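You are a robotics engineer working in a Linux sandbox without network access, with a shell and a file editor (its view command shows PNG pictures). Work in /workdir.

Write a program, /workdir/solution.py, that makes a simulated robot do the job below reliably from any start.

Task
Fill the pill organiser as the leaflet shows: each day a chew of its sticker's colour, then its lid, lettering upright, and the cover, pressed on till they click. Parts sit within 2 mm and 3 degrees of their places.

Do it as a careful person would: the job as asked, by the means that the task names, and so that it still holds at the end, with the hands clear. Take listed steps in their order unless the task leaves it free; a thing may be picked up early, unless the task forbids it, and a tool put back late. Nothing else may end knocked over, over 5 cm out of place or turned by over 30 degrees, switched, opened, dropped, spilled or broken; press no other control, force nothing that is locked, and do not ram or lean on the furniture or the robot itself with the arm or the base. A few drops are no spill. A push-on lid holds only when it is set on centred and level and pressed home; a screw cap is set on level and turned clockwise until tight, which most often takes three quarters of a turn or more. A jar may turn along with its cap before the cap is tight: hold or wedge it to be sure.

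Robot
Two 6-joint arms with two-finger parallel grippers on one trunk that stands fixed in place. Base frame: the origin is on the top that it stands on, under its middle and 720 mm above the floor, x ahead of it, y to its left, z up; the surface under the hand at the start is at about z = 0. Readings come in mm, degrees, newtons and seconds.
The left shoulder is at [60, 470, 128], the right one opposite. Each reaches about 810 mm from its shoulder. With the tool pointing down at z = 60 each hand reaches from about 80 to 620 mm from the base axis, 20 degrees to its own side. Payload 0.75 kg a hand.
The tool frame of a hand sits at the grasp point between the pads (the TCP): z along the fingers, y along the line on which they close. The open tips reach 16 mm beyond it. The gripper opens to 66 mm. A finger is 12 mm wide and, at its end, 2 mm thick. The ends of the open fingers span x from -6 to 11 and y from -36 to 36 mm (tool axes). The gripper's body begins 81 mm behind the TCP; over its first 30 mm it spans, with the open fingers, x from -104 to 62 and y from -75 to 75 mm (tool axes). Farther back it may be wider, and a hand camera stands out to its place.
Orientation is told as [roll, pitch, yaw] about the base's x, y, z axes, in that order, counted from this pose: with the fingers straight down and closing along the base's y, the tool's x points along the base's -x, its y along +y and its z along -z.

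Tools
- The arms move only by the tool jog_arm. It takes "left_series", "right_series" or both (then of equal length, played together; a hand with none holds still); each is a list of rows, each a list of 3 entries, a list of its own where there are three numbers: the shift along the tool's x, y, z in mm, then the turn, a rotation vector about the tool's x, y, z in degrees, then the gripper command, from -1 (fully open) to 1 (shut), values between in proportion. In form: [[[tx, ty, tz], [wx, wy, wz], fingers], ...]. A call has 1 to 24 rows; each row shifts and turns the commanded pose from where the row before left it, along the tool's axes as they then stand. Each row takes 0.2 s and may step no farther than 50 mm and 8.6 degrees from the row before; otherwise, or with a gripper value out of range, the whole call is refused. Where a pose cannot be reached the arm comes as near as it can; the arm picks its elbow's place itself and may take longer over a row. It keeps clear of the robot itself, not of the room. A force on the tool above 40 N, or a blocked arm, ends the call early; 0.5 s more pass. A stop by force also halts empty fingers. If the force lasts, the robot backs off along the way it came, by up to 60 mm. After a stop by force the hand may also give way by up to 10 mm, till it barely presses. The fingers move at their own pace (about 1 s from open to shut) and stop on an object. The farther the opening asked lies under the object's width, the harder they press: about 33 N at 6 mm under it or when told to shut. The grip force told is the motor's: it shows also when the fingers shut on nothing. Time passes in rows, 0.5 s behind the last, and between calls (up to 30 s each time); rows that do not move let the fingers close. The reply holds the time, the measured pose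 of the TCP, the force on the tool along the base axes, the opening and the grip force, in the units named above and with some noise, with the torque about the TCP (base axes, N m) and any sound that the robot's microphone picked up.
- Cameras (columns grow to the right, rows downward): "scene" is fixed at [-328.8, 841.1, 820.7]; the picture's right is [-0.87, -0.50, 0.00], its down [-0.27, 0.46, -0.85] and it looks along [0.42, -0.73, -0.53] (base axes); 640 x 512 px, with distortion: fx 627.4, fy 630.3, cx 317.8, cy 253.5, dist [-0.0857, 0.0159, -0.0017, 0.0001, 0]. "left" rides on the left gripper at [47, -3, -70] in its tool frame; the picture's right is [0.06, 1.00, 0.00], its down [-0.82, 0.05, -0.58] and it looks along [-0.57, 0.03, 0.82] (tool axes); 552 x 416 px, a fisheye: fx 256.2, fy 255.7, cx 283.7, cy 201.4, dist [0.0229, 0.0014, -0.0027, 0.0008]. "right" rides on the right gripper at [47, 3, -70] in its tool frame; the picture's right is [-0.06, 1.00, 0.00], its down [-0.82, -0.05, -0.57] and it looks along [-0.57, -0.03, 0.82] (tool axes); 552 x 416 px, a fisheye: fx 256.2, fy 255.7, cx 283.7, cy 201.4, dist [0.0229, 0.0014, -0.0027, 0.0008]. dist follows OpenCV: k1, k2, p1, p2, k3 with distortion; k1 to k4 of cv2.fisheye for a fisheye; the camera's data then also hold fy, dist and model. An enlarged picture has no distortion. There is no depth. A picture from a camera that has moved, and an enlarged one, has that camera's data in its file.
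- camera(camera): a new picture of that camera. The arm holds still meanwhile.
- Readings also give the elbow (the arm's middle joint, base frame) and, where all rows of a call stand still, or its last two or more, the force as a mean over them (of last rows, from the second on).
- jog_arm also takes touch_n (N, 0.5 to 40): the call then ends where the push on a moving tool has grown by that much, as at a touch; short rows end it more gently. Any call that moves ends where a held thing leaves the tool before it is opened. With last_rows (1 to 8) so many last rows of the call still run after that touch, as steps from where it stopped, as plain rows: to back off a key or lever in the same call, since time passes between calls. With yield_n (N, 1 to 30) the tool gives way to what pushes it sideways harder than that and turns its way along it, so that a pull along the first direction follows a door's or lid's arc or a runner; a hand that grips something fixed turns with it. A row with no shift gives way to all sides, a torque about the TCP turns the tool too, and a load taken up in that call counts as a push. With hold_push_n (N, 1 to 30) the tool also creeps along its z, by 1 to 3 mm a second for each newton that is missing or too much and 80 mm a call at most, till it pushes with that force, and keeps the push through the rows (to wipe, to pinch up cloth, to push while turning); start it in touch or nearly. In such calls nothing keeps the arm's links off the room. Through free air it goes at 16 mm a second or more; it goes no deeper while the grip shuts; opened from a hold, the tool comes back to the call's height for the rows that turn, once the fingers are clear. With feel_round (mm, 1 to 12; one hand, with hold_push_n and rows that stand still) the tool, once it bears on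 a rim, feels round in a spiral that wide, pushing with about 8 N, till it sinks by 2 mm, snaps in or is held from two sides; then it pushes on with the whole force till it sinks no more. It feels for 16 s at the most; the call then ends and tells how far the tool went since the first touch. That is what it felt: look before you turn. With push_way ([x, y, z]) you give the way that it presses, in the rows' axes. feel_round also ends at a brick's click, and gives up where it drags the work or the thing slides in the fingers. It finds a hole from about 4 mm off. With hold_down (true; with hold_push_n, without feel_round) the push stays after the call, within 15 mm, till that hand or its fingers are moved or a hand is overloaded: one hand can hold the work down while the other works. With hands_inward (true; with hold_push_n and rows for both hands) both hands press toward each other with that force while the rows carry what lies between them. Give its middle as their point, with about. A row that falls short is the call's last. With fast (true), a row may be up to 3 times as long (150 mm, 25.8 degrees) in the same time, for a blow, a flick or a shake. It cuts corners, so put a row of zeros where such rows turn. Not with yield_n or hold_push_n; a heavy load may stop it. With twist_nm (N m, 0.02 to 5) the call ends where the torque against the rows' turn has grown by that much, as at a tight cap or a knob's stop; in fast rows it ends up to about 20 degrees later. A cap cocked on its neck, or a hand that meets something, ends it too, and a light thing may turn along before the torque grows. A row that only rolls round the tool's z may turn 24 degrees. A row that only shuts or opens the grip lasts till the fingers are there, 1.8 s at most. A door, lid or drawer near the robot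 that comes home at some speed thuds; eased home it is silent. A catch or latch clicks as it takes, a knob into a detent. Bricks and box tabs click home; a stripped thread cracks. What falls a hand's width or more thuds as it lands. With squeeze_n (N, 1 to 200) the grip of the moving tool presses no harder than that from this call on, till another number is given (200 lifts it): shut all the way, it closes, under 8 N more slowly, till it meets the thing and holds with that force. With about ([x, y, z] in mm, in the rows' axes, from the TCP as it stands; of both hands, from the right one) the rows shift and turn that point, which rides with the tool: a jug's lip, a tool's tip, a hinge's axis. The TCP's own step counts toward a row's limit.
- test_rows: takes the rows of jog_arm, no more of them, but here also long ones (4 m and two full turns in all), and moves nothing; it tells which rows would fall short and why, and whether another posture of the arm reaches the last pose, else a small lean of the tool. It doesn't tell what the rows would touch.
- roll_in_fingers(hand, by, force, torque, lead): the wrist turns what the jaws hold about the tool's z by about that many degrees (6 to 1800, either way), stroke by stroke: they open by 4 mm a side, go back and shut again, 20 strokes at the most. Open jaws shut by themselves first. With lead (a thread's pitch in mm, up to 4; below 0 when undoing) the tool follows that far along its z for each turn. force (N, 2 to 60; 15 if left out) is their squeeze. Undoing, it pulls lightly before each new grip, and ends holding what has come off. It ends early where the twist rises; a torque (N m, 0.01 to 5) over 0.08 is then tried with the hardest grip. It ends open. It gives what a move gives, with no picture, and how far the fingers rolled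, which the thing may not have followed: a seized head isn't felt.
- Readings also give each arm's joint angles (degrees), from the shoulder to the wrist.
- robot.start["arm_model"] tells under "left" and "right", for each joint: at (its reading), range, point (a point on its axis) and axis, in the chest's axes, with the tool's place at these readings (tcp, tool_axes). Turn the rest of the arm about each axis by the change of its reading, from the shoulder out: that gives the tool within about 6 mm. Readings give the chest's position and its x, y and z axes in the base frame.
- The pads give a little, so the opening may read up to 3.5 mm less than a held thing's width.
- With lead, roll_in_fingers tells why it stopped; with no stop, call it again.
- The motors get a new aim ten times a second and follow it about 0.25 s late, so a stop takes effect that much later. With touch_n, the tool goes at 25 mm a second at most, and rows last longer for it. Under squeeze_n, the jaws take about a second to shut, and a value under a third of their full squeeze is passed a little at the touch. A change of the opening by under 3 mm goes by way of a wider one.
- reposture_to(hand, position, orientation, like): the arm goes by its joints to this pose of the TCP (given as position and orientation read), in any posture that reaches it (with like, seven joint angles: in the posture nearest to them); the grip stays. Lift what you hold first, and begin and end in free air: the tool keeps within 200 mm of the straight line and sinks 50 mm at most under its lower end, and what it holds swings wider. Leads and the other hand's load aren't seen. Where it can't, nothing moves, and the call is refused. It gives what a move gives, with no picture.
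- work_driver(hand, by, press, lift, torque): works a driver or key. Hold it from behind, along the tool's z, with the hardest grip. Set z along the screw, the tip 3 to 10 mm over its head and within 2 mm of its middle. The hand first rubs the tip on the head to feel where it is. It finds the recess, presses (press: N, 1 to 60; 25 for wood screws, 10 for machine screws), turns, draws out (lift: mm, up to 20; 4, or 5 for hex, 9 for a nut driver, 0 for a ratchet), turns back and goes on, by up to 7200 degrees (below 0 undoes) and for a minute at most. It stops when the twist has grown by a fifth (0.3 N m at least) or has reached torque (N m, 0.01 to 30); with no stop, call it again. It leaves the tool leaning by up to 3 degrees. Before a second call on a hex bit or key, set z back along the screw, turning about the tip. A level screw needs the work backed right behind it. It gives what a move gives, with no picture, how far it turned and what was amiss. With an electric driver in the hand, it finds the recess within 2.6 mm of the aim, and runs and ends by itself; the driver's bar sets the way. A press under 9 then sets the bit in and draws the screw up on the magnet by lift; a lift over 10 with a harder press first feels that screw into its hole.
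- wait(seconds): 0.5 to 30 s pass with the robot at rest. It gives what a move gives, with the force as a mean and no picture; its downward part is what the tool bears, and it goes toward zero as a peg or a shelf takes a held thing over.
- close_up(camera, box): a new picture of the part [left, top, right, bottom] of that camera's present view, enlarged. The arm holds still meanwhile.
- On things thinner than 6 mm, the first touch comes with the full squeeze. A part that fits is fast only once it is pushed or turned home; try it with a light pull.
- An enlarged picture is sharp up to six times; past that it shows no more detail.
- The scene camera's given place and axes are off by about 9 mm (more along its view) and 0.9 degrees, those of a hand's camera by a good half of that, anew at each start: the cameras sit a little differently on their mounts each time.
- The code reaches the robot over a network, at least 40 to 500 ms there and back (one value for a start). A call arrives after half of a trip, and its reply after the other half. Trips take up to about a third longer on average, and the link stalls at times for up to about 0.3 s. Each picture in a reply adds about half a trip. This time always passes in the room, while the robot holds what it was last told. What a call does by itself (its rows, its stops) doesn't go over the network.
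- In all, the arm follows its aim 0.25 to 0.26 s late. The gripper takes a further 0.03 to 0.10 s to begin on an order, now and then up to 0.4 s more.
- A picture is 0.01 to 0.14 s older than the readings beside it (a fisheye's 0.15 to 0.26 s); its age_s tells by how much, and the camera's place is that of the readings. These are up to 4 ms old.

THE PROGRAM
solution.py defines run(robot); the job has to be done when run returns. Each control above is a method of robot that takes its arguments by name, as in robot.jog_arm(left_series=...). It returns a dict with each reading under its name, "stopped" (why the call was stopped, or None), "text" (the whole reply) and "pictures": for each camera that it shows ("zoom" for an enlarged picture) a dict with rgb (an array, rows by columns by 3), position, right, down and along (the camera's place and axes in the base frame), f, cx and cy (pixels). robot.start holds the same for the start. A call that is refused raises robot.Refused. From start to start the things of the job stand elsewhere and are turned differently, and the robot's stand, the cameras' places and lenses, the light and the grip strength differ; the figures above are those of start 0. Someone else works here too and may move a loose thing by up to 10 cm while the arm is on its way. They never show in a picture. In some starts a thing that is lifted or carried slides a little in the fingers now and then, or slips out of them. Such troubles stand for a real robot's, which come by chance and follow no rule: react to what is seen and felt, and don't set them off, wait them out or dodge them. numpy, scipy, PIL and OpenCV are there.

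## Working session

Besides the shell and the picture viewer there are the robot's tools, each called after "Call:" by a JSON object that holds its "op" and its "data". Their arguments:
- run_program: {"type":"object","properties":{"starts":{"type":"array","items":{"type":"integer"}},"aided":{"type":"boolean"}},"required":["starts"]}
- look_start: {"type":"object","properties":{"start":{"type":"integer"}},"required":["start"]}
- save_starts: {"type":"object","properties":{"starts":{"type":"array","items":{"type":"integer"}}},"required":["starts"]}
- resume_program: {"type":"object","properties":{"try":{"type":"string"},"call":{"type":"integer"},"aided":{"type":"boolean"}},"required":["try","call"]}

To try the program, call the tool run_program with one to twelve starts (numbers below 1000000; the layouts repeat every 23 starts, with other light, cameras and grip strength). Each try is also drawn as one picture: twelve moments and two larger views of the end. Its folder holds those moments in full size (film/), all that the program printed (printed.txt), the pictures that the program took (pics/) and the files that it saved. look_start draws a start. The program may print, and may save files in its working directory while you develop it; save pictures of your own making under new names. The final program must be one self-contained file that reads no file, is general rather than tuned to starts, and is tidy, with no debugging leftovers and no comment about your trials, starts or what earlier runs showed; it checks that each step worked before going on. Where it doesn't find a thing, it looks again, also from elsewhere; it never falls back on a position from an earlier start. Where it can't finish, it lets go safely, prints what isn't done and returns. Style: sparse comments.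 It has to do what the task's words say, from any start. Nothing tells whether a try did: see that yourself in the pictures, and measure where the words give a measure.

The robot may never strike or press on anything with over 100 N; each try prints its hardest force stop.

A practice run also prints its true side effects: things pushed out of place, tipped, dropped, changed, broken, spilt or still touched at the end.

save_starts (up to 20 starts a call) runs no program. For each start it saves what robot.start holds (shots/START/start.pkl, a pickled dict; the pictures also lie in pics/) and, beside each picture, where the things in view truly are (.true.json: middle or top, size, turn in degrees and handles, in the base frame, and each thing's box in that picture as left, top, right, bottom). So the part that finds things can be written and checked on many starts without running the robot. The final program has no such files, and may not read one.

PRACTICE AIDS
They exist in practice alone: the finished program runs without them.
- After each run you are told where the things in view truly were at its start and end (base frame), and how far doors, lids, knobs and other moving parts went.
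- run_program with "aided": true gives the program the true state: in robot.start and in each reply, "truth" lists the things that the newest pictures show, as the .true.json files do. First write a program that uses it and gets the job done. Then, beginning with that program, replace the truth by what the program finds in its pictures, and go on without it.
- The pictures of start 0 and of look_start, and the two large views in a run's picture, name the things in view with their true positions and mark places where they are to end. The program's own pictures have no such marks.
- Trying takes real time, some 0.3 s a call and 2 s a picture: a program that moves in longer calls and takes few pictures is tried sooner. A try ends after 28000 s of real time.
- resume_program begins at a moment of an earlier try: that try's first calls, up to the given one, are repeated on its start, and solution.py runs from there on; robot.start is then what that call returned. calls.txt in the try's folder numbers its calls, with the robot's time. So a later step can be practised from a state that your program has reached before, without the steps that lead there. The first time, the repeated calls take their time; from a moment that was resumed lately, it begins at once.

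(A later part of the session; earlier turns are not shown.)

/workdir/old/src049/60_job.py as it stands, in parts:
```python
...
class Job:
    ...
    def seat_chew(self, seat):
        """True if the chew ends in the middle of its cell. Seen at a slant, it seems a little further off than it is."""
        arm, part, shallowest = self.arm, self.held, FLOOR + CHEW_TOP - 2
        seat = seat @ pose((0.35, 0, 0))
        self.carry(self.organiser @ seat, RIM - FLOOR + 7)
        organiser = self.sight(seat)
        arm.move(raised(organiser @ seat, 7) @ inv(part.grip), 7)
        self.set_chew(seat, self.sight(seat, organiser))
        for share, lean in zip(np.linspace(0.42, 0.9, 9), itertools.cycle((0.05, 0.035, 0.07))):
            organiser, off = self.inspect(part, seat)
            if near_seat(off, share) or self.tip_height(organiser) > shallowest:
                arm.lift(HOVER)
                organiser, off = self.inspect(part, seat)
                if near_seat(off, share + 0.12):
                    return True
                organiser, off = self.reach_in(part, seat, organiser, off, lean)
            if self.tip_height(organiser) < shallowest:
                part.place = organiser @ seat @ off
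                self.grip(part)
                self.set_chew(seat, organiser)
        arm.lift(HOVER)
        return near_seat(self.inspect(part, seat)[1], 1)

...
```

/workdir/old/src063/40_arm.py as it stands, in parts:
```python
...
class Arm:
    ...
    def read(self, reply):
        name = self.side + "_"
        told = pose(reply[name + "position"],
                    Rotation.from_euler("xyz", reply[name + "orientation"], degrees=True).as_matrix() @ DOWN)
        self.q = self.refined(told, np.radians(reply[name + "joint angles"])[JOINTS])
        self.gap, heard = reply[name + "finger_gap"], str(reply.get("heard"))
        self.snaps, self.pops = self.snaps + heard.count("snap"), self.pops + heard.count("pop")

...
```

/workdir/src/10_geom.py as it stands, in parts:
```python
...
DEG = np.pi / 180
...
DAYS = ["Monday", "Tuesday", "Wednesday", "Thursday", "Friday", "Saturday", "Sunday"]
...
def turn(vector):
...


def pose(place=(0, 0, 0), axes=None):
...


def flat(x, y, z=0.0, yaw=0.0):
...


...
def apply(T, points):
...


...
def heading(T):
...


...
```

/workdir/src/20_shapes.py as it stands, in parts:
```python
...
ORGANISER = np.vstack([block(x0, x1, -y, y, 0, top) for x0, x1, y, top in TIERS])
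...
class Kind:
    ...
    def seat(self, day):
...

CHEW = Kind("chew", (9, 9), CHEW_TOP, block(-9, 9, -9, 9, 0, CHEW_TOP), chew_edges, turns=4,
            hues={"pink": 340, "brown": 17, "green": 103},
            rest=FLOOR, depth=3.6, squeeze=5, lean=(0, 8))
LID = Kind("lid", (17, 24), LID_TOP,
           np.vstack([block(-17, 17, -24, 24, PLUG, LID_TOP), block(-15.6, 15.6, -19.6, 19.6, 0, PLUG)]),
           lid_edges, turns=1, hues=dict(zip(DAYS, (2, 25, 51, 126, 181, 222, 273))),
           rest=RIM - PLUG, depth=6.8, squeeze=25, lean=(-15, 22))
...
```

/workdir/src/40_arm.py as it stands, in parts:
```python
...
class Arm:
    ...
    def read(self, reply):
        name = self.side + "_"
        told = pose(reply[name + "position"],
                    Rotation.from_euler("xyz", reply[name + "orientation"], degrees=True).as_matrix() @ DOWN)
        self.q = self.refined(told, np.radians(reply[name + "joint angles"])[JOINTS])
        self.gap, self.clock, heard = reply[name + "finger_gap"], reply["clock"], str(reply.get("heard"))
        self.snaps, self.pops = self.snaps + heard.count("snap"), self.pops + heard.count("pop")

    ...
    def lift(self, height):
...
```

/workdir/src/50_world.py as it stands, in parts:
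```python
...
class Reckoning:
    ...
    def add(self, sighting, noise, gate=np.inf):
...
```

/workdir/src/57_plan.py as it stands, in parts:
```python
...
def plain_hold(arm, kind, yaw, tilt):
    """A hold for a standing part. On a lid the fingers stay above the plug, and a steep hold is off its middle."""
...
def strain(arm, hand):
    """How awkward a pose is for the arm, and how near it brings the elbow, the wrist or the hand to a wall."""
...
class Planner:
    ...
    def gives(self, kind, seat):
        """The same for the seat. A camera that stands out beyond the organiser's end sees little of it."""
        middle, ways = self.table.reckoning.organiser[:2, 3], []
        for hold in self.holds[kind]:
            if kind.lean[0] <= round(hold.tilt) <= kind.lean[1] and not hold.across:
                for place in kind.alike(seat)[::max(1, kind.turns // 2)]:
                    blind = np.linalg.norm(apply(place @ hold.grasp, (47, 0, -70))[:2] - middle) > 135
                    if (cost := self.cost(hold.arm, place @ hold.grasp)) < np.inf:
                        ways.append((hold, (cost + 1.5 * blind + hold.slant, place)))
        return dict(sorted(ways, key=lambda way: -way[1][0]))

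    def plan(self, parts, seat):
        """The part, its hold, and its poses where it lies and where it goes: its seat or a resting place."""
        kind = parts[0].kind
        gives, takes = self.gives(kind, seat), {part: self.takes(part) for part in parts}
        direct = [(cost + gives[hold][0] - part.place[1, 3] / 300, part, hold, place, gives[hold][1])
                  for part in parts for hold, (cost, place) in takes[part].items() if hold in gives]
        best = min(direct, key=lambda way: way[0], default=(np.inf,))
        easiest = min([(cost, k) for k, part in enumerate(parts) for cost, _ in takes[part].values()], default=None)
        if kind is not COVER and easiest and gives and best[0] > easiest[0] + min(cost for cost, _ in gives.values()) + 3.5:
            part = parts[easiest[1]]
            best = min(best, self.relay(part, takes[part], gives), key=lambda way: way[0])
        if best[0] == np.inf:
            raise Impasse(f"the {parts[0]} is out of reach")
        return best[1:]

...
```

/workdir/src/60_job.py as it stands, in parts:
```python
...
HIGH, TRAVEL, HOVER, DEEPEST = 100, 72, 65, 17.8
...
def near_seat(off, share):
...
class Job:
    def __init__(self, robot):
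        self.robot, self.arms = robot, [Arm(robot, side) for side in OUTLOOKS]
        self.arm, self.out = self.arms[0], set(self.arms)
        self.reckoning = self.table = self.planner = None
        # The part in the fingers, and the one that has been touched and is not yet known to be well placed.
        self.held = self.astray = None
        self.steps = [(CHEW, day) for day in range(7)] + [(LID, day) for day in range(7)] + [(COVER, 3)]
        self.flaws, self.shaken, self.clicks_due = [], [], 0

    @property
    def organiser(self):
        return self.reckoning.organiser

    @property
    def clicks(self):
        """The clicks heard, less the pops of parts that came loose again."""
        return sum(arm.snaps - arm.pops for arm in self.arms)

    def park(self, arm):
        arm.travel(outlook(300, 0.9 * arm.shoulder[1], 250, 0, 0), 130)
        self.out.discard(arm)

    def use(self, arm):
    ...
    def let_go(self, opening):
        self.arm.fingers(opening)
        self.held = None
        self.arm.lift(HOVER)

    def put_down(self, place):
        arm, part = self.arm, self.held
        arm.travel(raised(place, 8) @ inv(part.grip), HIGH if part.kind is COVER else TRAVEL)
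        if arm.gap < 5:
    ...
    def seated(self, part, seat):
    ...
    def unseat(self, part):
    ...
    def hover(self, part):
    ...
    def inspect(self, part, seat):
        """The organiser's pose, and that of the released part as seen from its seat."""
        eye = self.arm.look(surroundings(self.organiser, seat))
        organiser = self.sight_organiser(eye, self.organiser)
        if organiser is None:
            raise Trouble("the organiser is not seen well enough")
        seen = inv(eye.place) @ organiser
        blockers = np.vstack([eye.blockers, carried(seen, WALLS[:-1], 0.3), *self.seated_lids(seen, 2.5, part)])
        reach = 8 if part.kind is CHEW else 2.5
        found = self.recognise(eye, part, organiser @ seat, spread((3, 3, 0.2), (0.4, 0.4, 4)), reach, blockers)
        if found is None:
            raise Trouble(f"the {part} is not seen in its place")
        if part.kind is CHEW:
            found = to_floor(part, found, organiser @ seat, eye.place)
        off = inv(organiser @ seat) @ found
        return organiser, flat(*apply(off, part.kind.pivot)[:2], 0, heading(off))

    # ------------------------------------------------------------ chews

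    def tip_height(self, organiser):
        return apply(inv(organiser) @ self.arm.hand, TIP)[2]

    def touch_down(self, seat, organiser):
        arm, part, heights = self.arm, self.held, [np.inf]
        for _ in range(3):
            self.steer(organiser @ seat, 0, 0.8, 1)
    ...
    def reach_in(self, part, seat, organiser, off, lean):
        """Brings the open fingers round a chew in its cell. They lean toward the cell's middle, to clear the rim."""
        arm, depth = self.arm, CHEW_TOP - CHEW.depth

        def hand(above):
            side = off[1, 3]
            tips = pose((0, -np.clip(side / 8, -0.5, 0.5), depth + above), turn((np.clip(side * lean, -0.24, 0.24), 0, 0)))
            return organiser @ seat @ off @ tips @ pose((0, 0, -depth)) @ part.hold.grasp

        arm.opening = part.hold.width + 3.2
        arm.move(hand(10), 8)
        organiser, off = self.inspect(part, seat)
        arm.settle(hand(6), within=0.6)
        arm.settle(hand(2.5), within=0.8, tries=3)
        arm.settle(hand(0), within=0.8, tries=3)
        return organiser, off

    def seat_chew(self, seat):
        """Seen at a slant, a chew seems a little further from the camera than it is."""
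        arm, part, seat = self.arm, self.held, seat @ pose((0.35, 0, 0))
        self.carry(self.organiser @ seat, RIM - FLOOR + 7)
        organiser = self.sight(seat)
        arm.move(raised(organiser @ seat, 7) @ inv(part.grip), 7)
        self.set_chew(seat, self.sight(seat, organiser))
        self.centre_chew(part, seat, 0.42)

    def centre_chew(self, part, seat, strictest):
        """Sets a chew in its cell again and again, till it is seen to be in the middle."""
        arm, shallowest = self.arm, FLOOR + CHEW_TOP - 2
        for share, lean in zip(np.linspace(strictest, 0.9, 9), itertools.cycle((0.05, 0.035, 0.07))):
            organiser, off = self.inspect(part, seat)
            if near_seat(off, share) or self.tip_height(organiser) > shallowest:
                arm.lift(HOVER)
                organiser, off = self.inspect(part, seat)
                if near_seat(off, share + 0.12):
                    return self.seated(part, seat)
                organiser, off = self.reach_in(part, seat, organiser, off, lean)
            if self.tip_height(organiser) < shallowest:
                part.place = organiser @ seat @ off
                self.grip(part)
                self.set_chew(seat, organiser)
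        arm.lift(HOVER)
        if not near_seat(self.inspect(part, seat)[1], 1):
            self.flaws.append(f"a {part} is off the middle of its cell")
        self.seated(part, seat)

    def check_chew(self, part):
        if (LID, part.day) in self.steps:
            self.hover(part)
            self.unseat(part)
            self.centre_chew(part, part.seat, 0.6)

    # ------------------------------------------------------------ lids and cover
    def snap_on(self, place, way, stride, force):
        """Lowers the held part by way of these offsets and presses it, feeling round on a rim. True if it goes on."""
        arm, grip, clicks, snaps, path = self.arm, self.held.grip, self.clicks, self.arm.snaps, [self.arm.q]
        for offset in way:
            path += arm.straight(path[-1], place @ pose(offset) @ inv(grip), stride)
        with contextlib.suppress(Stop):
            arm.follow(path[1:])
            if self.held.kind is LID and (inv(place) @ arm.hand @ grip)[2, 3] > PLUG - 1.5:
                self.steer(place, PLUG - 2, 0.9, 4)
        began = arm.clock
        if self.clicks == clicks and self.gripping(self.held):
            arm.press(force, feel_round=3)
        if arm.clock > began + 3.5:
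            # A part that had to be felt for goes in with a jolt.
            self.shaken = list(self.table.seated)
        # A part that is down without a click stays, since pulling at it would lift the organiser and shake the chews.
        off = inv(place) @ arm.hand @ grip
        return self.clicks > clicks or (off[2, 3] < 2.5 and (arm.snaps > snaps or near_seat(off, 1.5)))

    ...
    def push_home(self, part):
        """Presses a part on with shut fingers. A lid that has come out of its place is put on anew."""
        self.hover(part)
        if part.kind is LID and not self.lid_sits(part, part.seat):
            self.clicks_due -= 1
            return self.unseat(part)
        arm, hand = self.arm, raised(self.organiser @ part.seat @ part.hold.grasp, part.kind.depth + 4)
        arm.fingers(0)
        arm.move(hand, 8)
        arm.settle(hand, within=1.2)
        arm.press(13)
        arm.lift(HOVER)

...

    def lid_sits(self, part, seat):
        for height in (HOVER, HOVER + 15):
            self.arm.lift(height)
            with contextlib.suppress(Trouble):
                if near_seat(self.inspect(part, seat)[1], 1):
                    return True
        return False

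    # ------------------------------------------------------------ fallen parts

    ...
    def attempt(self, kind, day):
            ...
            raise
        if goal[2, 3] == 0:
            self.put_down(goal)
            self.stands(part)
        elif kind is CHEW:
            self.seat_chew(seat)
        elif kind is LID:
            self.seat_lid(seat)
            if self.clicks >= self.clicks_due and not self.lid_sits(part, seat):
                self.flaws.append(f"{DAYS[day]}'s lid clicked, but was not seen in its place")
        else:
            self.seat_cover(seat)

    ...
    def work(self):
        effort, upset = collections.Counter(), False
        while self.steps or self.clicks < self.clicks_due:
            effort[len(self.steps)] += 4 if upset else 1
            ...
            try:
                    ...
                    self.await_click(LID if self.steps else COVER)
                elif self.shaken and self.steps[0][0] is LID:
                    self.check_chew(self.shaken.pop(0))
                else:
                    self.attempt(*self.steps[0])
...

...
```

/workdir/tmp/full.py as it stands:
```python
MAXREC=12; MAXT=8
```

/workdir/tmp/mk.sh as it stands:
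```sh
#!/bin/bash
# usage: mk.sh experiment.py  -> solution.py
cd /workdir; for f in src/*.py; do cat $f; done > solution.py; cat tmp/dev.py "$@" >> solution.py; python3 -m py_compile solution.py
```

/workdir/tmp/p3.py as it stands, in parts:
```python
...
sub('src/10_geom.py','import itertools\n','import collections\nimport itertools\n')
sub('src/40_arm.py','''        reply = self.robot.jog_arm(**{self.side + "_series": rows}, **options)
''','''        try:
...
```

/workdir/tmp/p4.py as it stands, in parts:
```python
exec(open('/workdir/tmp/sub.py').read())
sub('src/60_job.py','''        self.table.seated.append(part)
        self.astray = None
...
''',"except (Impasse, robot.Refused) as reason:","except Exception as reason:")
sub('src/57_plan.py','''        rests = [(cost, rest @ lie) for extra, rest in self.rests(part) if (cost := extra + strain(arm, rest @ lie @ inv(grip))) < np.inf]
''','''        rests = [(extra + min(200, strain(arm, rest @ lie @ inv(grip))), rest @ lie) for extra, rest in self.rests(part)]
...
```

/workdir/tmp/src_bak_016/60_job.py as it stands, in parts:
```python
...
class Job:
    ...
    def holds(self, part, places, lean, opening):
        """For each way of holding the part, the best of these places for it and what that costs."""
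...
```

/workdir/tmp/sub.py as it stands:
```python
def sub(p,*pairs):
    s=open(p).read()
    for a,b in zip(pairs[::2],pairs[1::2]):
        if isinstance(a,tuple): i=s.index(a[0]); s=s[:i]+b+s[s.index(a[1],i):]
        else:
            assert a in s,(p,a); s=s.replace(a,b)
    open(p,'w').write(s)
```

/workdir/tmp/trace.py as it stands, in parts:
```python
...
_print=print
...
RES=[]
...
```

```bash
cd /workdir; cp -r src old/src065; cat > tmp/ed.py <<'EOF'
exec(open('tmp/sub.py').read())
sub('src/40_arm.py','''        self.gap, self.clock, heard = reply[name + "finger_gap"], reply["clock"], str(reply.get("heard"))
''','''        self.gap, heard = reply[name + "finger_gap"], str(reply.get("heard"))
''')
sub('src/60_job.py','''        self.flaws, self.shaken, self.clicks_due = [], [], 0
''','''        # Chews can hop when the organiser is touched. These are the days whose chews are checked before each lid.
        self.checks = [list(range(6))] + [[day] for day in range(1, 7)]
        self.flaws, self.clicks_due = [], 0
''','''    def check_chew(self, part):
        if (LID, part.day) in self.steps:
            self.hover(part)
            self.unseat(part)
            self.centre_chew(part, part.seat, 0.6)
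''','''    def check_chew(self, day):
        part = next(part for part in self.table.seated if (part.kind, part.day) == (CHEW, day))
        self.hover(part)
        if not self.sits(part, 0.65):
            self.unseat(part)
            self.centre_chew(part, part.seat)
            if self.steps[0] == (LID, day) and not self.sits(part, 1):
                self.flaws.append(f"{DAYS[day]}'s chew is off the middle of its cell")
''','''        began = arm.clock
''','','''        if arm.clock > began + 3.5:
            # A part that had to be felt for goes in with a jolt.
            self.shaken = list(self.table.seated)
''','','''            self.shaken = list(self.table.seated)
''','''            self.checks = [days or [day] for day, days in enumerate(self.checks)]
''','''                elif self.shaken and self.steps[0][0] is LID:
                    self.check_chew(self.shaken.pop(0))
''','''                elif self.steps[0][0] is LID and (days := self.checks[self.steps[0][1]]):
                    self.check_chew(days.pop())
''','''        self.centre_chew(part, seat, 0.42)
''','''        self.centre_chew(part, seat)
''','''    def centre_chew(self, part, seat, strictest):''','''    def centre_chew(self, part, seat):''',
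'np.linspace(strictest, 0.9, 9)','np.linspace(0.42, 0.9, 9)',
'''        arm.lift(HOVER)
        if not near_seat(self.inspect(part, seat)[1], 1):
            self.flaws.append(f"a {part} is off the middle of its cell")
        self.seated(part, seat)
''','''        arm.lift(HOVER)
        self.seated(part, seat)
''','''
    def lid_sits(self, part, seat):
        for height in (HOVER, HOVER + 15):
            self.arm.lift(height)
            with contextlib.suppress(Trouble):
                if near_seat(self.inspect(part, seat)[1], 1):
                    return True
        return False
''','','''        return organiser, flat(*apply(off, part.kind.pivot)[:2], 0, heading(off))
''','''        return organiser, flat(*apply(off, part.kind.pivot)[:2], 0, heading(off))

    def sits(self, part, share):
        for height in (HOVER, HOVER + 15):
            self.arm.lift(height)
            with contextlib.suppress(Trouble):
                if near_seat(self.inspect(part, part.seat)[1], share):
                    return True
        return False
''','not self.lid_sits(part, part.seat)','not self.sits(part, 1)','not self.lid_sits(part, seat)','not self.sits(part, 1)',
'''        """Brings the open fingers round a chew in its cell. They lean toward the cell's middle, to clear the rim."""''',
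'''        """Brings the open fingers round a chew in its cell. They keep to the cell's middle, to clear rim and lids."""''',
'''            side = off[1, 3]
            tips = pose((0, -np.clip(side / 8, -0.5, 0.5), depth + above), turn((np.clip(side * lean, -0.24, 0.24), 0, 0)))
''','''            ahead, side = off[:2, 3]
            tips = pose((-np.clip(ahead - 0.7, 0, 3.5), -np.clip(side / 8, -0.5, 0.5), depth + above),
                        turn((np.clip(side * lean, -0.24, 0.24), 0, 0)))
''')
EOF
python3 tmp/ed.py; grep -n "shaken\|lid_sits\|strictest" src/*.py; diff <(cat old/src065/*.py) <(cat src/*.py) | grep -c '^[<>]'
cat > tmp/e3.py <<'EOF'
def SETUP(job):
    job.steps=[(CHEW,1),(CHEW,4),(LID,0),(LID,1),(LID,3),(LID,4)]; job.checks=[[],[1],[],[],[4],[],[]]
_sc=Job.seat_chew; ONCE=set()
def seat_chew(s,seat):
    day=s.steps[0][1]
    if day in ONCE: return _sc(s,seat)
    ONCE.add(day); part=s.held; rng=np.random.default_rng(int(s.robot.start['left_position'][0]*10)+day)
    dy=2.4 if day==1 else rng.choice([-2.2,2.2])
    _sc(s,pose((rng.uniform(-1,1),dy,0))@seat@flat(0,0,0,rng.uniform(-3,3)*DEG)); part.seat=seat@pose((0.35,0,0))
    _print('placed',day,part.hold.arm.side,'tilt',round(part.hold.tilt),'wide side to lid',seat[1,0]>0,'dy',dy)
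Job.seat_chew=seat_chew
_cc=Job.check_chew
def check_chew(s,day):
    if day not in ONCE: return
    n=len(s.robot.log); RES.append('c|'); _cc(s,day); RES.append('c||')
    _print('checked',day,len(s.robot.log)-n,'calls',[str(r.get('heard'))[:30] for _,_,r in s.robot.log[n:] if r.get('heard')],'maxF',max(int(np.linalg.norm(r[s.arm.side+'_contact_force'])) for _,_,r in s.robot.log[n:] if 'left_position' in r))
Job.check_chew=check_chew
MAXREC=3
EOF
tmp/mk.sh tmp/trace.py tmp/full.py tmp/e3.py; timeout 200 python3 tmp/t101.py 065_start135 318 -90 0 100; cp tmp/a.png tmp/a135.png
```

```text
62
24
```

View /workdir/tmp/a135.png

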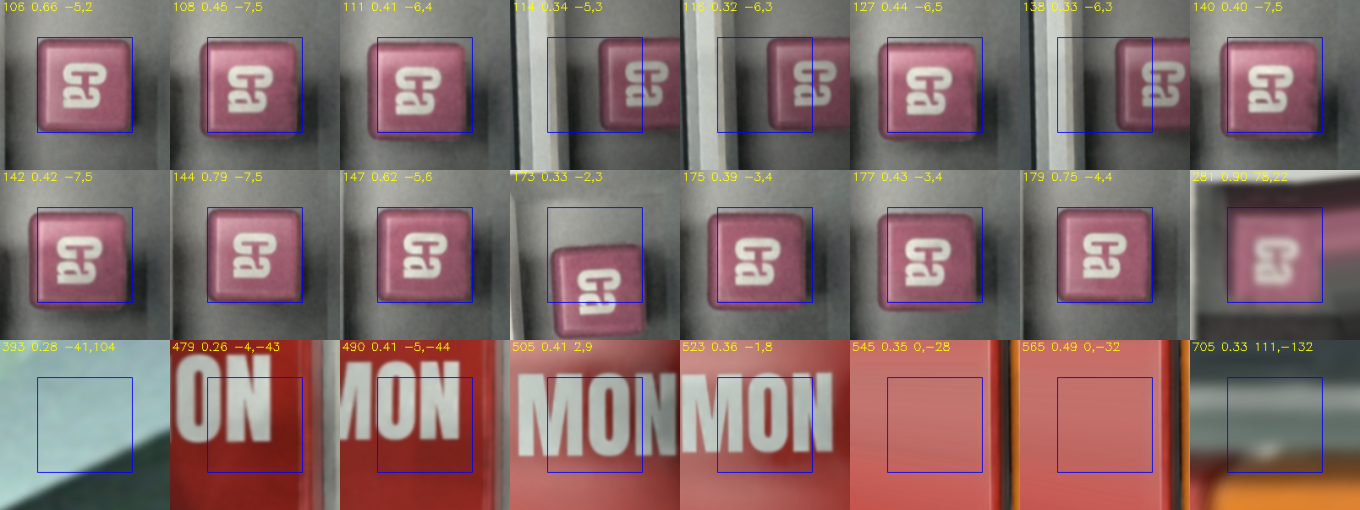

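Call:
{"op": "run_program", "data": {"starts": [135,141,136,143,129,132], "aided": true}}

```text
start 135: the program ran to its end; ended at 633 s after 357 calls; force stops 0; side effects: none; picture: runs/066_start135/film.png
truly, at the start (base frame, mm): calcium chew middle [115.0, -74.0, 7.0], turned -77.0 degrees; iron chew middle [329.0, 226.0, 7.0], turned 106.0 degrees; calcium chew middle [221.0, 5.0, 7.0], turned 101.0 degrees; zinc chew middle [228.0, 62.0, 7.0], turned 64.0 degrees; iron chew middle [403.0, 89.0, 7.0], turned 172.0 degrees; calcium chew middle [136.0, 81.0, 7.0], turned 175.0 degrees; zinc chew middle [278.0, 94.0, 7.0], turned 79.0 degrees; monday lid middle [407.0, -407.0, 8.0], turned 167.0 degrees; tuesday lid middle [292.0, -323.0, 8.0], turned 65.0 degrees; wednesday lid middle [169.0, -133.0, 8.0], turned 12.0 degrees; thursday lid middle [195.0, -218.0, 8.0], turned -90.0 degrees; friday lid middle [232.0, -63.0, 8.0], turned 1.0 degrees; saturday lid middle [155.0, -18.0, 8.0], turned -47.0 degrees; sunday lid middle [110.0, -334.0, 8.0], turned 4.0 degrees; organiser cover middle [442.0, -115.0, 13.0], turned -90.0 degrees; pill organiser middle [318.0, -90.0, 20.0], turned -90.0 degrees
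truly, at the end (base frame, mm): calcium chew middle [115.0, -74.0, 7.0], turned -77.0 degrees; iron chew middle [332.0, -18.0, 16.0], turned 0.0 degrees; calcium chew middle [221.0, 5.0, 7.0], turned 101.0 degrees; zinc chew middle [228.0, 62.0, 7.0], turned 64.0 degrees; iron chew middle [331.0, -125.0, 16.0], turned -90.0 degrees; calcium chew middle [136.0, 81.0, 7.0], turned 175.0 degrees; zinc chew middle [278.0, 94.0, 7.0], turned 79.0 degrees; monday lid middle [331.0, 19.0, 37.0], turned -90.0 degrees; tuesday lid middle [331.0, -17.0, 37.0], turned -90.0 degrees; wednesday lid middle [169.0, -133.0, 8.0], turned 12.0 degrees; thursday lid middle [331.0, -89.0, 37.0], turned -90.0 degrees; friday lid middle [331.0, -125.0, 37.0], turned -90.0 degrees; saturday lid middle [155.0, -18.0, 8.0], turned -47.0 degrees; sunday lid middle [110.0, -334.0, 8.0], turned 4.0 degrees; organiser cover middle [442.0, -115.0, 13.0], turned -90.0 degrees; lane divider middle [377.0, 443.0, 30.0], turned -90.0 degrees
placed 1 left tilt 0 wide side to lid False dy 2.4
placed 4 right tilt 0 wide side to lid True dy 2.2
checked 1 58 calls [] maxF 21
checked 4 30 calls [] maxF 10
[357] The organiser is filled and closed.
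i1:0.5/0.2 c1:0.4/0.4 i4:0.9/0.0 i4:0.1/0.9 c4:0.3/0.7 c| c1:2.8/0.5 c1:2.8/0.4 c1:2.8/0.4 c1:2.8/0.5 i1:2.5/0.3 i1:0.9/0.6 c1:0.7/0.4 c1:0.7/0.3 c|| c| c4:2.1/0.8 c4:2.0/0.9 c4:2.0/1.1 c4:2.0/0.8 i4:2.3/0.9 i4:0.4/0.4 c4:0.1/0.1 c4:0.1/0.3 c|| left 0 calls 358 clock 633.2 real 884 MB 338

start 141: the program ran to its end; ended at 557 s after 354 calls; force stops 0; side effects: none; picture: runs/066_start141/film.png
truly, at the start (base frame, mm): calcium chew middle [474.0, 76.0, 7.0], turned -106.0 degrees; iron chew middle [278.0, 166.0, 7.0], turned 156.0 degrees; calcium chew middle [282.0, 105.0, 7.0], turned 42.0 degrees; zinc chew middle [195.0, 193.0, 7.0], turned 18.0 degrees; iron chew middle [118.0, 1.0, 7.0], turned 18.0 degrees; calcium chew middle [504.0, 22.0, 7.0], turned -105.0 degrees; zinc chew middle [208.0, -129.0, 7.0], turned 134.0 degrees; monday lid middle [287.0, -445.0, 8.0], turned 38.0 degrees; tuesday lid middle [278.0, -355.0, 8.0], turned 165.0 degrees; wednesday lid middle [153.0, -63.0, 8.0], turned 161.0 degrees; thursday lid middle [376.0, -288.0, 8.0], turned 21.0 degrees; friday lid middle [382.0, -420.0, 8.0], turned -81.0 degrees; saturday lid middle [518.0, -270.0, 8.0], turned -88.0 degrees; sunday lid middle [195.0, -190.0, 8.0], turned -145.0 degrees; organiser cover middle [433.0, -96.0, 13.0], turned -95.0 degrees; pill organiser middle [318.0, -90.0, 20.0], turned -90.0 degrees
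truly, at the end (base frame, mm): calcium chew middle [474.0, 76.0, 7.0], turned -106.0 degrees; iron chew middle [329.0, -17.0, 16.0], turned 1.0 degrees; calcium chew middle [282.0, 105.0, 7.0], turned 42.0 degrees; zinc chew middle [195.0, 193.0, 7.0], turned 18.0 degrees; iron chew middle [329.0, -125.0, 16.0], turned 90.0 degrees; calcium chew middle [504.0, 22.0, 7.0], turned -105.0 degrees; zinc chew middle [208.0, -129.0, 7.0], turned 134.0 degrees; monday lid middle [329.0, 19.0, 37.0], turned -90.0 degrees; tuesday lid middle [329.0, -17.0, 37.0], turned -90.0 degrees; wednesday lid middle [153.0, -63.0, 8.0], turned 161.0 degrees; thursday lid middle [329.0, -89.0, 37.0], turned -90.0 degrees; friday lid middle [329.0, -125.0, 37.0], turned -90.0 degrees; saturday lid middle [518.0, -270.0, 8.0], turned -88.0 degrees; sunday lid middle [195.0, -190.0, 8.0], turned -145.0 degrees; organiser cover middle [433.0, -96.0, 13.0], turned -95.0 degrees; price ticket middle [230.0, 392.0, 29.0], turned -90.0 degrees
placed 1 left tilt 0 wide side to lid False dy 2.4
placed 4 right tilt 0 wide side to lid True dy -2.2
[122] Trying again: the Monday lid is not where it was
checked 1 41 calls [] maxF 21
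checked 4 33 calls [] maxF 12
[354] The organiser is filled and closed.
i1:0.9/0.4 c1:0.6/0.1 i4:0.7/0.1 c4:0.9/0.1 c| c1:1.9/2.0 c1:1.9/1.9 c1:2.0/1.9 c1:1.9/2.0 i1:1.6/2.4 i1:0.5/0.0 c1:0.2/0.1 c1:0.2/0.1 c|| c| c4:3.3/0.8 c4:3.3/0.8 c4:3.3/0.7 c4:3.3/0.7 i4:3.1/1.1 i4:0.4/0.4 c4:0.4/0.2 c4:0.4/0.2 c|| left 0 calls 355 clock 557.4 real 831 MB 374

start 136: the program ran to its end; ended at 589 s after 359 calls; force stops 0; side effects: none; picture: runs/066_start136/film.png
truly, at the start (base frame, mm): calcium chew middle [30.0, 186.0, 7.0], turned 38.0 degrees; iron chew middle [164.0, 135.0, 7.0], turned 33.0 degrees; calcium chew middle [236.0, 182.0, 7.0], turned -70.0 degrees; zinc chew middle [368.0, 55.0, 7.0], turned -121.0 degrees; iron chew middle [222.0, 246.0, 7.0], turned 173.0 degrees; calcium chew middle [144.0, -59.0, 7.0], turned -116.0 degrees; zinc chew middle [200.0, 289.0, 7.0], turned -41.0 degrees; monday lid middle [328.0, -483.0, 8.0], turned 33.0 degrees; tuesday lid middle [531.0, -305.0, 8.0], turned -59.0 degrees; wednesday lid middle [318.0, -243.0, 8.0], turned -7.0 degrees; thursday lid middle [159.0, -120.0, 8.0], turned -133.0 degrees; friday lid middle [134.0, 71.0, 8.0], turned -69.0 degrees; saturday lid middle [195.0, -247.0, 8.0], turned -68.0 degrees; sunday lid middle [50.0, -290.0, 8.0], turned 99.0 degrees; organiser cover middle [414.0, -108.0, 13.0], turned -104.0 degrees; pill organiser middle [268.0, -40.0, 20.0], turned -90.0 degrees
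truly, at the end (base frame, mm): calcium chew middle [30.0, 186.0, 7.0], turned 38.0 degrees; iron chew middle [279.0, -75.0, 16.0], turned 180.0 degrees; calcium chew middle [236.0, 182.0, 7.0], turned -70.0 degrees; zinc chew middle [368.0, 55.0, 7.0], turned -121.0 degrees; iron chew middle [279.0, 33.0, 16.0], turned 0.0 degrees; calcium chew middle [144.0, -59.0, 7.0], turned -116.0 degrees; zinc chew middle [200.0, 289.0, 7.0], turned -41.0 degrees; monday lid middle [279.0, 69.0, 37.0], turned -90.0 degrees; tuesday lid middle [279.0, 33.0, 37.0], turned -90.0 degrees; wednesday lid middle [318.0, -243.0, 8.0], turned -7.0 degrees; thursday lid middle [279.0, -39.0, 37.0], turned -90.0 degrees; friday lid middle [279.0, -75.0, 37.0], turned -90.0 degrees; saturday lid middle [195.0, -247.0, 8.0], turned -68.0 degrees; sunday lid middle [50.0, -290.0, 8.0], turned 99.0 degrees; organiser cover middle [414.0, -108.0, 13.0], turned -104.0 degrees; lane divider middle [327.0, 421.0, 30.0], turned -90.0 degrees
placed 1 left tilt 0 wide side to lid False dy 2.4
placed 4 left tilt 8 wide side to lid True dy 2.2
checked 1 41 calls [] maxF 10
checked 4 51 calls ['pop', 'snap', 'pop', 'snap'] maxF 21
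[359] The organiser is filled and closed.
i1:0.8/0.3 c1:0.5/0.0 i4:1.7/0.3 i4:0.4/0.1 c4:0.4/0.3 c| c1:1.9/2.2 c1:2.0/2.1 c1:2.0/2.1 c1:2.0/2.0 i1:1.8/2.5 i1:0.3/0.1 c1:0.1/0.5 c1:0.1/0.5 c|| c| c4:2.3/0.4 c4:2.2/0.2 c4:2.2/0.2 c4:2.2/0.2 i4:2.4/0.8 i4:0.3/0.3 c4:0.4/0.0 c4:0.5/0.1 c|| left 0 calls 360 clock 589.0 real 885 MB 328

start 143: the program ran to its end; ended at 791 s after 509 calls; force stops 0; side effects: none; picture: runs/066_start143/film.png
truly, at the start (base frame, mm): calcium chew middle [250.0, 147.0, 7.0], turned -35.0 degrees; iron chew middle [162.0, 39.0, 7.0], turned 28.0 degrees; calcium chew middle [350.0, 142.0, 7.0], turned -3.0 degrees; zinc chew middle [331.0, 233.0, 7.0], turned 1.0 degrees; iron chew middle [141.0, 102.0, 7.0], turned -106.0 degrees; calcium chew middle [251.0, -161.0, 7.0], turned -175.0 degrees; zinc chew middle [385.0, 41.0, 7.0], turned 74.0 degrees; monday lid middle [410.0, -472.0, 8.0], turned -52.0 degrees; tuesday lid middle [406.0, -537.0, 8.0], turned -92.0 degrees; wednesday lid middle [429.0, -182.0, 8.0], turned 92.0 degrees; thursday lid middle [441.0, -120.0, 8.0], turned -81.0 degrees; friday lid middle [274.0, -377.0, 8.0], turned 103.0 degrees; saturday lid middle [318.0, -448.0, 8.0], turned 35.0 degrees; sunday lid middle [440.0, -244.0, 8.0], turned 98.0 degrees; organiser cover middle [161.0, -140.0, 13.0], turned 91.0 degrees; pill organiser middle [318.0, -140.0, 20.0], turned -90.0 degrees
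truly, at the end (base frame, mm): calcium chew middle [250.0, 147.0, 7.0], turned -35.0 degrees; iron chew middle [331.0, -68.0, 16.0], turned -180.0 degrees; calcium chew middle [350.0, 142.0, 7.0], turned -3.0 degrees; zinc chew middle [331.0, 233.0, 7.0], turned 1.0 degrees; iron chew middle [330.0, -175.0, 16.0], turned 0.0 degrees; calcium chew middle [251.0, -161.0, 7.0], turned -175.0 degrees; zinc chew middle [385.0, 41.0, 7.0], turned 74.0 degrees; monday lid middle [331.0, -31.0, 37.0], turned -90.0 degrees; tuesday lid middle [331.0, -67.0, 37.0], turned -90.0 degrees; thursday lid middle [331.0, -139.0, 37.0], turned -90.0 degrees; friday lid middle [331.0, -175.0, 37.0], turned -90.0 degrees; saturday lid middle [318.0, -448.0, 8.0], turned 35.0 degrees; organiser cover middle [161.0, -140.0, 13.0], turned 91.0 degrees; price ticket middle [230.0, 430.0, 29.0], turned -90.0 degrees; lane divider middle [377.0, 429.0, 30.0], turned -90.0 degrees; lane divider middle [377.0, 393.0, 30.0], turned -90.0 degrees
placed 1 right tilt 0 wide side to lid True dy 2.4
placed 4 right tilt 8 wide side to lid True dy 2.2
checked 1 71 calls [] maxF 13
[320] Trying again: the Thursday lid is not where it was
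checked 4 114 calls ['pop'] maxF 14
[509] The organiser is filled and closed.
i1:1.8/0.1 i1:1.1/0.1 i1:0.5/0.5 c1:0.3/0.2 i4:0.5/0.4 c4:0.5/0.5 c| c1:2.8/0.3 c1:2.8/0.3 c1:2.8/0.3 c1:2.8/0.4 i1:3.0/0.4 i1:0.9/0.2 c1:1.2/0.2 i1:1.1/0.2 i1:0.7/0.3 c1:0.9/0.1 c1:0.9/0.0 c|| c| c4:2.4/2.2 c4:2.4/2.2 c4:2.4/2.1 c4:2.4/2.1 i4:2.6/2.1 i4:2.6/2.3 c4:2.4/2.1 i4:2.5/2.3 i4:2.6/2.2 c4:2.4/2.0 i4:2.6/2.6 i4:2.6/2.3 c4:2.4/2.3 i4:2.6/2.1 i4:2.6/2.6 c4:2.5/2.2 i4:2.6/2.1 i4:0.3/0.2 c4:0.7/0.2 c4:0.7/0.2 c|| left 0 calls 510 clock 791.0 real 1169 MB 327

start 129: the program ran to its end; ended at 722 s after 411 calls; force stops 0; side effects: none; picture: runs/066_start129/film.png
truly, at the start (base frame, mm): calcium chew middle [374.0, 93.0, 7.0], turned -83.0 degrees; iron chew middle [220.0, 188.0, 7.0], turned -90.0 degrees; calcium chew middle [246.0, 90.0, 7.0], turned -160.0 degrees; zinc chew middle [440.0, 136.0, 7.0], turned -86.0 degrees; iron chew middle [458.0, 180.0, 7.0], turned -137.0 degrees; calcium chew middle [213.0, 42.0, 7.0], turned -63.0 degrees; zinc chew middle [277.0, 143.0, 7.0], turned -152.0 degrees; monday lid middle [314.0, -462.0, 8.0], turned 123.0 degrees; tuesday lid middle [230.0, -322.0, 8.0], turned -176.0 degrees; wednesday lid middle [437.0, -299.0, 8.0], turned -175.0 degrees; thursday lid middle [161.0, -358.0, 8.0], turned -139.0 degrees; friday lid middle [214.0, -109.0, 8.0], turned 79.0 degrees; saturday lid middle [158.0, -254.0, 8.0], turned 47.0 degrees; sunday lid middle [441.0, -393.0, 8.0], turned 159.0 degrees; organiser cover middle [453.0, -86.0, 13.0], turned -101.0 degrees; pill organiser middle [318.0, -90.0, 20.0], turned -90.0 degrees
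truly, at the end (base frame, mm): calcium chew middle [374.0, 93.0, 7.0], turned -83.0 degrees; iron chew middle [331.0, -18.0, 16.0], turned 180.0 degrees; calcium chew middle [246.0, 90.0, 7.0], turned -160.0 degrees; zinc chew middle [440.0, 136.0, 7.0], turned -86.0 degrees; iron chew middle [331.0, -126.0, 16.0], turned -180.0 degrees; calcium chew middle [213.0, 42.0, 7.0], turned -63.0 degrees; zinc chew middle [277.0, 143.0, 7.0], turned -152.0 degrees; monday lid middle [330.0, 18.0, 37.0], turned -90.0 degrees; tuesday lid middle [330.0, -18.0, 37.0], turned -90.0 degrees; wednesday lid middle [437.0, -299.0, 8.0], turned -175.0 degrees; thursday lid middle [330.0, -90.0, 37.0], turned -90.0 degrees; friday lid middle [330.0, -126.0, 37.0], turned -90.0 degrees; saturday lid middle [158.0, -254.0, 8.0], turned 47.0 degrees; sunday lid middle [441.0, -393.0, 8.0], turned 159.0 degrees; organiser cover middle [453.0, -86.0, 13.0], turned -101.0 degrees; lane divider middle [377.0, 443.0, 30.0], turned -90.0 degrees
placed 1 left tilt 0 wide side to lid False dy 2.4
placed 4 right tilt 0 wide side to lid True dy -2.2
checked 1 52 calls [] maxF 19
[257] Trying again: the Tuesday lid is not where it was
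checked 4 38 calls [] maxF 7
[411] The organiser is filled and closed.
i1:2.4/0.2 c1:2.7/0.3 i1:2.6/0.2 i1:0.0/0.5 c1:1.0/0.7 i4:0.3/0.3 c4:0.1/0.1 c| c1:3.2/0.5 c1:3.3/0.5 c1:3.3/0.5 c1:3.3/0.6 i1:3.0/0.6 i1:0.9/0.3 c1:0.7/0.2 c1:0.7/0.1 c|| c| c4:2.0/0.9 c4:2.0/0.9 c4:2.0/0.9 c4:2.0/1.0 i4:1.8/0.9 i4:0.3/0.1 c4:0.4/0.1 c4:0.4/0.1 c|| left 0 calls 412 clock 722.2 real 930 MB 397

start 132: the program ran to its end; ended at 871 s after 520 calls; force stops 0; side effects: none; picture: runs/066_start132/film.png
truly, at the start (base frame, mm): calcium chew middle [274.0, 104.0, 7.0], turned -148.0 degrees; iron chew middle [154.0, -72.0, 7.0], turned 106.0 degrees; calcium chew middle [222.0, 14.0, 7.0], turned 14.0 degrees; zinc chew middle [446.0, 189.0, 7.0], turned -19.0 degrees; iron chew middle [284.0, 241.0, 7.0], turned -144.0 degrees; calcium chew middle [413.0, 124.0, 7.0], turned 158.0 degrees; zinc chew middle [498.0, 190.0, 7.0], turned -165.0 degrees; monday lid middle [445.0, -285.0, 8.0], turned -96.0 degrees; tuesday lid middle [290.0, -455.0, 8.0], turned -66.0 degrees; wednesday lid middle [147.0, -304.0, 8.0], turned 178.0 degrees; thursday lid middle [125.0, -168.0, 8.0], turned -95.0 degrees; friday lid middle [222.0, -47.0, 8.0], turned -14.0 degrees; saturday lid middle [497.0, -357.0, 8.0], turned 48.0 degrees; sunday lid middle [517.0, -461.0, 8.0], turned -67.0 degrees; organiser cover middle [442.0, -49.0, 13.0], turned -108.0 degrees; price ticket middle [230.0, 304.0, 29.0], turned -90.0 degrees
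truly, at the end (base frame, mm): calcium chew middle [274.0, 104.0, 7.0], turned -148.0 degrees; calcium chew middle [222.0, 14.0, 7.0], turned 14.0 degrees; zinc chew middle [446.0, 189.0, 7.0], turned -19.0 degrees; iron chew middle [331.0, -17.0, 16.0], turned 90.0 degrees; calcium chew middle [413.0, 124.0, 7.0], turned 158.0 degrees; zinc chew middle [498.0, 190.0, 7.0], turned -165.0 degrees; monday lid middle [331.0, 19.0, 37.0], turned -90.0 degrees; tuesday lid middle [331.0, -17.0, 37.0], turned -90.0 degrees; wednesday lid middle [147.0, -304.0, 8.0], turned 178.0 degrees; thursday lid middle [331.0, -89.0, 37.0], turned -90.0 degrees; friday lid middle [331.0, -125.0, 37.0], turned -90.0 degrees; saturday lid middle [497.0, -357.0, 8.0], turned 48.0 degrees; sunday lid middle [517.0, -461.0, 8.0], turned -67.0 degrees; organiser cover middle [442.0, -49.0, 13.0], turned -108.0 degrees; lane divider middle [377.0, 407.0, 30.0], turned -90.0 degrees; price ticket middle [230.0, 392.0, 29.0], turned -90.0 degrees
placed 1 left tilt 0 wide side to lid True dy 2.4
placed 4 right tilt 0 wide side to lid True dy -2.2
checked 1 62 calls [] maxF 16
[320] Trying again: the brown chew has shifted in the fingers
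checked 4 3 calls [] maxF 6
[520] The organiser is filled and closed.
i1:0.5/0.2 c1:0.7/0.2 i4:0.8/0.3 c4:0.4/0.3 c| c1:2.0/0.4 c1:1.9/0.3 c1:1.9/0.4 c1:1.9/0.4 i1:2.2/0.3 i1:0.5/0.1 c1:0.1/0.0 c1:0.2/0.0 c|| c| c4:1.8/2.7 c4:1.9/2.6 c4:1.9/2.7 c4:1.9/2.7 i4:1.6/2.6 i4:0.5/0.5 c4:0.9/0.4 c| c4:0.9/0.5 c|| left 0 calls 521 clock 870.8 real 1147 MB 326
```

```bash
cd /workdir; awk -F'[][]' '$2>=296 && $2<=322' runs/066_start132/trace.txt | cut -c1-170 | grep -v "  org True" | head -40; echo; awk -F'[][]' '$2>=350 && $2<=470' runs/066_start143/trace.txt | grep "REACHED\|EVENT\|PUSHED\|settle" | cut -c1-120 | head -30
```

```text
[303]   settle 1.74
[306]   settle 1.77
[309]   settle 2.19
[309] REACHED IN 17.1
[310]   fingers 0.0 gap 13.7 moved [ 2.3 -0.2  4.8  0.   0.6 -0.2] elbow 95
[310]   grip brown chew 13.7 [1.3 0.  7.2 0.  1.2 0. ]
[318]   settle 1.63
[319]   settle 1.07
[320]   letter 0.17 [-0.1 -0.9 -0.   0.1  0.  -0.3]
[320]   measure brown chew 0.07 3 [ 0.  0.  0.  0. -0. -0.]
[320] PRINT Trying again: the brown chew has shifted in the fingers

[363]   settle 0.52
[366]   EVENT pop None
[366]   settle 1.66
[369]   settle 2.76
[369] REACHED IN 22.2
[376]   settle 0.55
[379]   settle 1.63
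[382]   settle 3.12
[382] REACHED IN 22.8
[389]   settle 0.26
[392]   settle 1.88
[395]   settle 2.65
[395] REACHED IN 22.2
[404]   settle 0.59
[407]   settle 1.66
[410]   settle 2.63
[410] REACHED IN 21.9
[425]   settle 1.29
[428]   settle 2.37
[431]   settle 1.67
[431] REACHED IN 20.2
[440]   settle 0.53
[441]   settle 0.72
[450]   settle 1.02
[451]   settle 2.73
[455]   settle 0.37
[456]   settle 0.92
[469]   EVENT snap None
```

```bash
cd /workdir; cp -r src old/src066; cat > tmp/ed.py <<'EOF'
exec(open('tmp/sub.py').read())
sub('src/60_job.py','''        if not self.sits(part, 0.65):
            self.unseat(part)
''','''        if not self.sits(part, 0.65):
            if self.table.lidded and part.hold.tilt > 0:
                part.hold = self.planner.plumb_hold(part)
                self.hover(part)
            self.unseat(part)
''')
sub('src/57_plan.py','''        middle, ways = self.table.reckoning.organiser[:2, 3], []
        for hold in self.holds[kind]:
            if kind.lean[0] <= round(hold.tilt) <= kind.lean[1] and not hold.across:
''','''        middle, ways = self.table.reckoning.organiser[:2, 3], []
        least, most = (0, 0) if kind is CHEW and self.table.lidded else kind.lean
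        for hold in self.holds[kind]:
            if least <= round(hold.tilt) <= most and not hold.across:
''','''    def plan(self, parts, seat):
''','''    def plumb_hold(self, part):
        """For a chew in its cell. Slanted fingers would bump the lid next door."""
        place = self.table.reckoning.organiser @ part.seat
        return min((plain_hold(arm, CHEW, 0, 0) for arm in self.arms),
                   key=lambda hold: strain(hold.arm, place @ hold.grasp) + 5 * (hold.arm is not part.hold.arm))

    def plan(self, parts, seat):
''')
EOF
python3 tmp/ed.py; cat src/55_table.py
```

```text
# ---------------------------------------------------------------- the table

class Table:
    """The loose and the seated parts, and the room that pictures have shown to be empty."""

    def __init__(self, reckoning):
        self.reckoning, self.parts, self.seated, self.views = reckoning, [], [], []
        self.colours = []

    def solids(self, without=None, organiser=ORGANISER):
        return np.vstack([carried(self.reckoning.organiser, organiser)]
                         + [carried(part.place, part.kind.solid) for part in self.parts + self.seated if part is not without])

    def twins(self, part):
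        known = [(other.kind.hues.get(other.name, np.nan), carried(other.place, other.kind.solid, 3))
                 for other in self.parts + self.seated]
        known += [(CHEW.hues[name], carried(self.reckoning.organiser @ pose(sticker(day)), block(-7, 7, -7, 7, -1, 1)))
                  for day, name in enumerate(self.colours)]
        return np.vstack([WALLS[:0]] + [solid for hue, solid in known if abs(wrap(hue - part.kind.hues[part.name], 360)) < 28])

    def note(self, eye):
        ground = ground_chroma(eye)
        self.views.append((eye, ground))
        for part in [part for part in self.parts if part.kind is not COVER]:
            rgb, seen = eye.colours(apply(part.place, patch((-12, 12), (-12, 12), 10)))
            if seen.all() and bare(rgb, ground).mean() > 0.9 and sharpness(eye, part.place) > 0.3 * part.weight:
                self.parts.remove(part)
        built = carried(self.reckoning.organiser, np.vstack([ORGANISER[:1], block(-16, 40, -132, 132, 0, 48)]))
        for spot in spot_parts(eye):
            if not hidden(apply(spot.place, [spot.kind.pivot]), eye.place[:3, 3], built)[0]:
                self.merge(spot)

    def merge(self, spot):
        for part in self.parts:
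            if np.linalg.norm((part.place - spot.place)[:2, 3]) < (200 if spot.kind is part.kind is COVER else 19):
                if spot.weight > 0.7 * part.weight:
                    part.kind, part.name, part.weight = spot.kind, spot.name, spot.weight
                    ways = spot.kind.alike(spot.place) + [spot.place @ flat(0, 0, 0, np.pi)] * part.bar_read
                    part.place = min(ways, key=lambda place: apart(place, part.place)[1])
                return
        self.parts.append(spot)

    def forget(self, part):
        self.parts = [other for other in self.parts if other is not part]

    def candidates(self, kind, name):
        found = [part for part in self.parts if part.kind is kind and part.name == name]
        best = max([part.weight for part in found], default=0)
        return [part for part in found if part.weight >= min(0.3, best)]

    def risk(self, points, without, organiser=ORGANISER):
        """For each set of points, how near it comes to things and how much of it is in unseen room."""
        gaps = clearance(points, self.solids(without, organiser)).min(1)
        empty = np.zeros(points.shape[:2], bool)
        for eye, ground in self.views:
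            rgb, seen = eye.colours(points)
            empty |= seen & bare(rgb, ground)
        return (6 - gaps).clip(0) ** 2 / 5 + 50 * (gaps < -1) + 15 * (1 - empty.mean(1))

    def free_spots(self, part):
        spots = plan_grid((220, 0), (140, 160), 20, 0).reshape(-1, 3)
        cost = sum(self.risk(spots[:, None] + patch((-size, size), (-size, size), 6, 7), part)
                   for size in part.kind.half.max() + np.array([12, 24, 40]))
        cost += np.linalg.norm(spots - (180, -20, 0), axis=1) / 80
        return spots[np.argsort(cost)[:6]]
```

```bash
cd /workdir; cat > tmp/ed.py <<'EOF'
exec(open('tmp/sub.py').read())
sub('src/55_table.py','''    def solids(self, without=None, organiser=ORGANISER):
''','''    @property
    def lidded(self):
        return any(part.kind is LID for part in self.seated)

    def solids(self, without=None, organiser=ORGANISER):
''')
sub('src/60_job.py','part.hold.tilt > 0','part.hold.tilt > 1')
EOF
python3 tmp/ed.py
python3 - <<'EOF'
s=open('/workdir/tmp/e3.py').read()
s=s.replace("[(CHEW,1),(CHEW,4),(LID,0),(LID,1),(LID,3),(LID,4)]","[(CHEW,4),(LID,3),(LID,4)]").replace("dy=2.4 if day==1 else rng.choice([-2.2,2.2])","dy=2.4")
s=s.replace("    _print('checked',day,","    _print('checked',day,s.arm.side,")
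s+='''
_gv=Planner.gives
def gives(s,kind,seat):
    g=_gv(s,kind,seat)
    return {h:v for h,v in g.items() if round(h.tilt)==8} if kind is CHEW and not ONCE else g
Planner.gives=gives
'''
open('/workdir/tmp/e3.py','w').write(s)
EOF
tmp/mk.sh tmp/trace.py tmp/full.py tmp/e3.py
```

```text
(no output)
```

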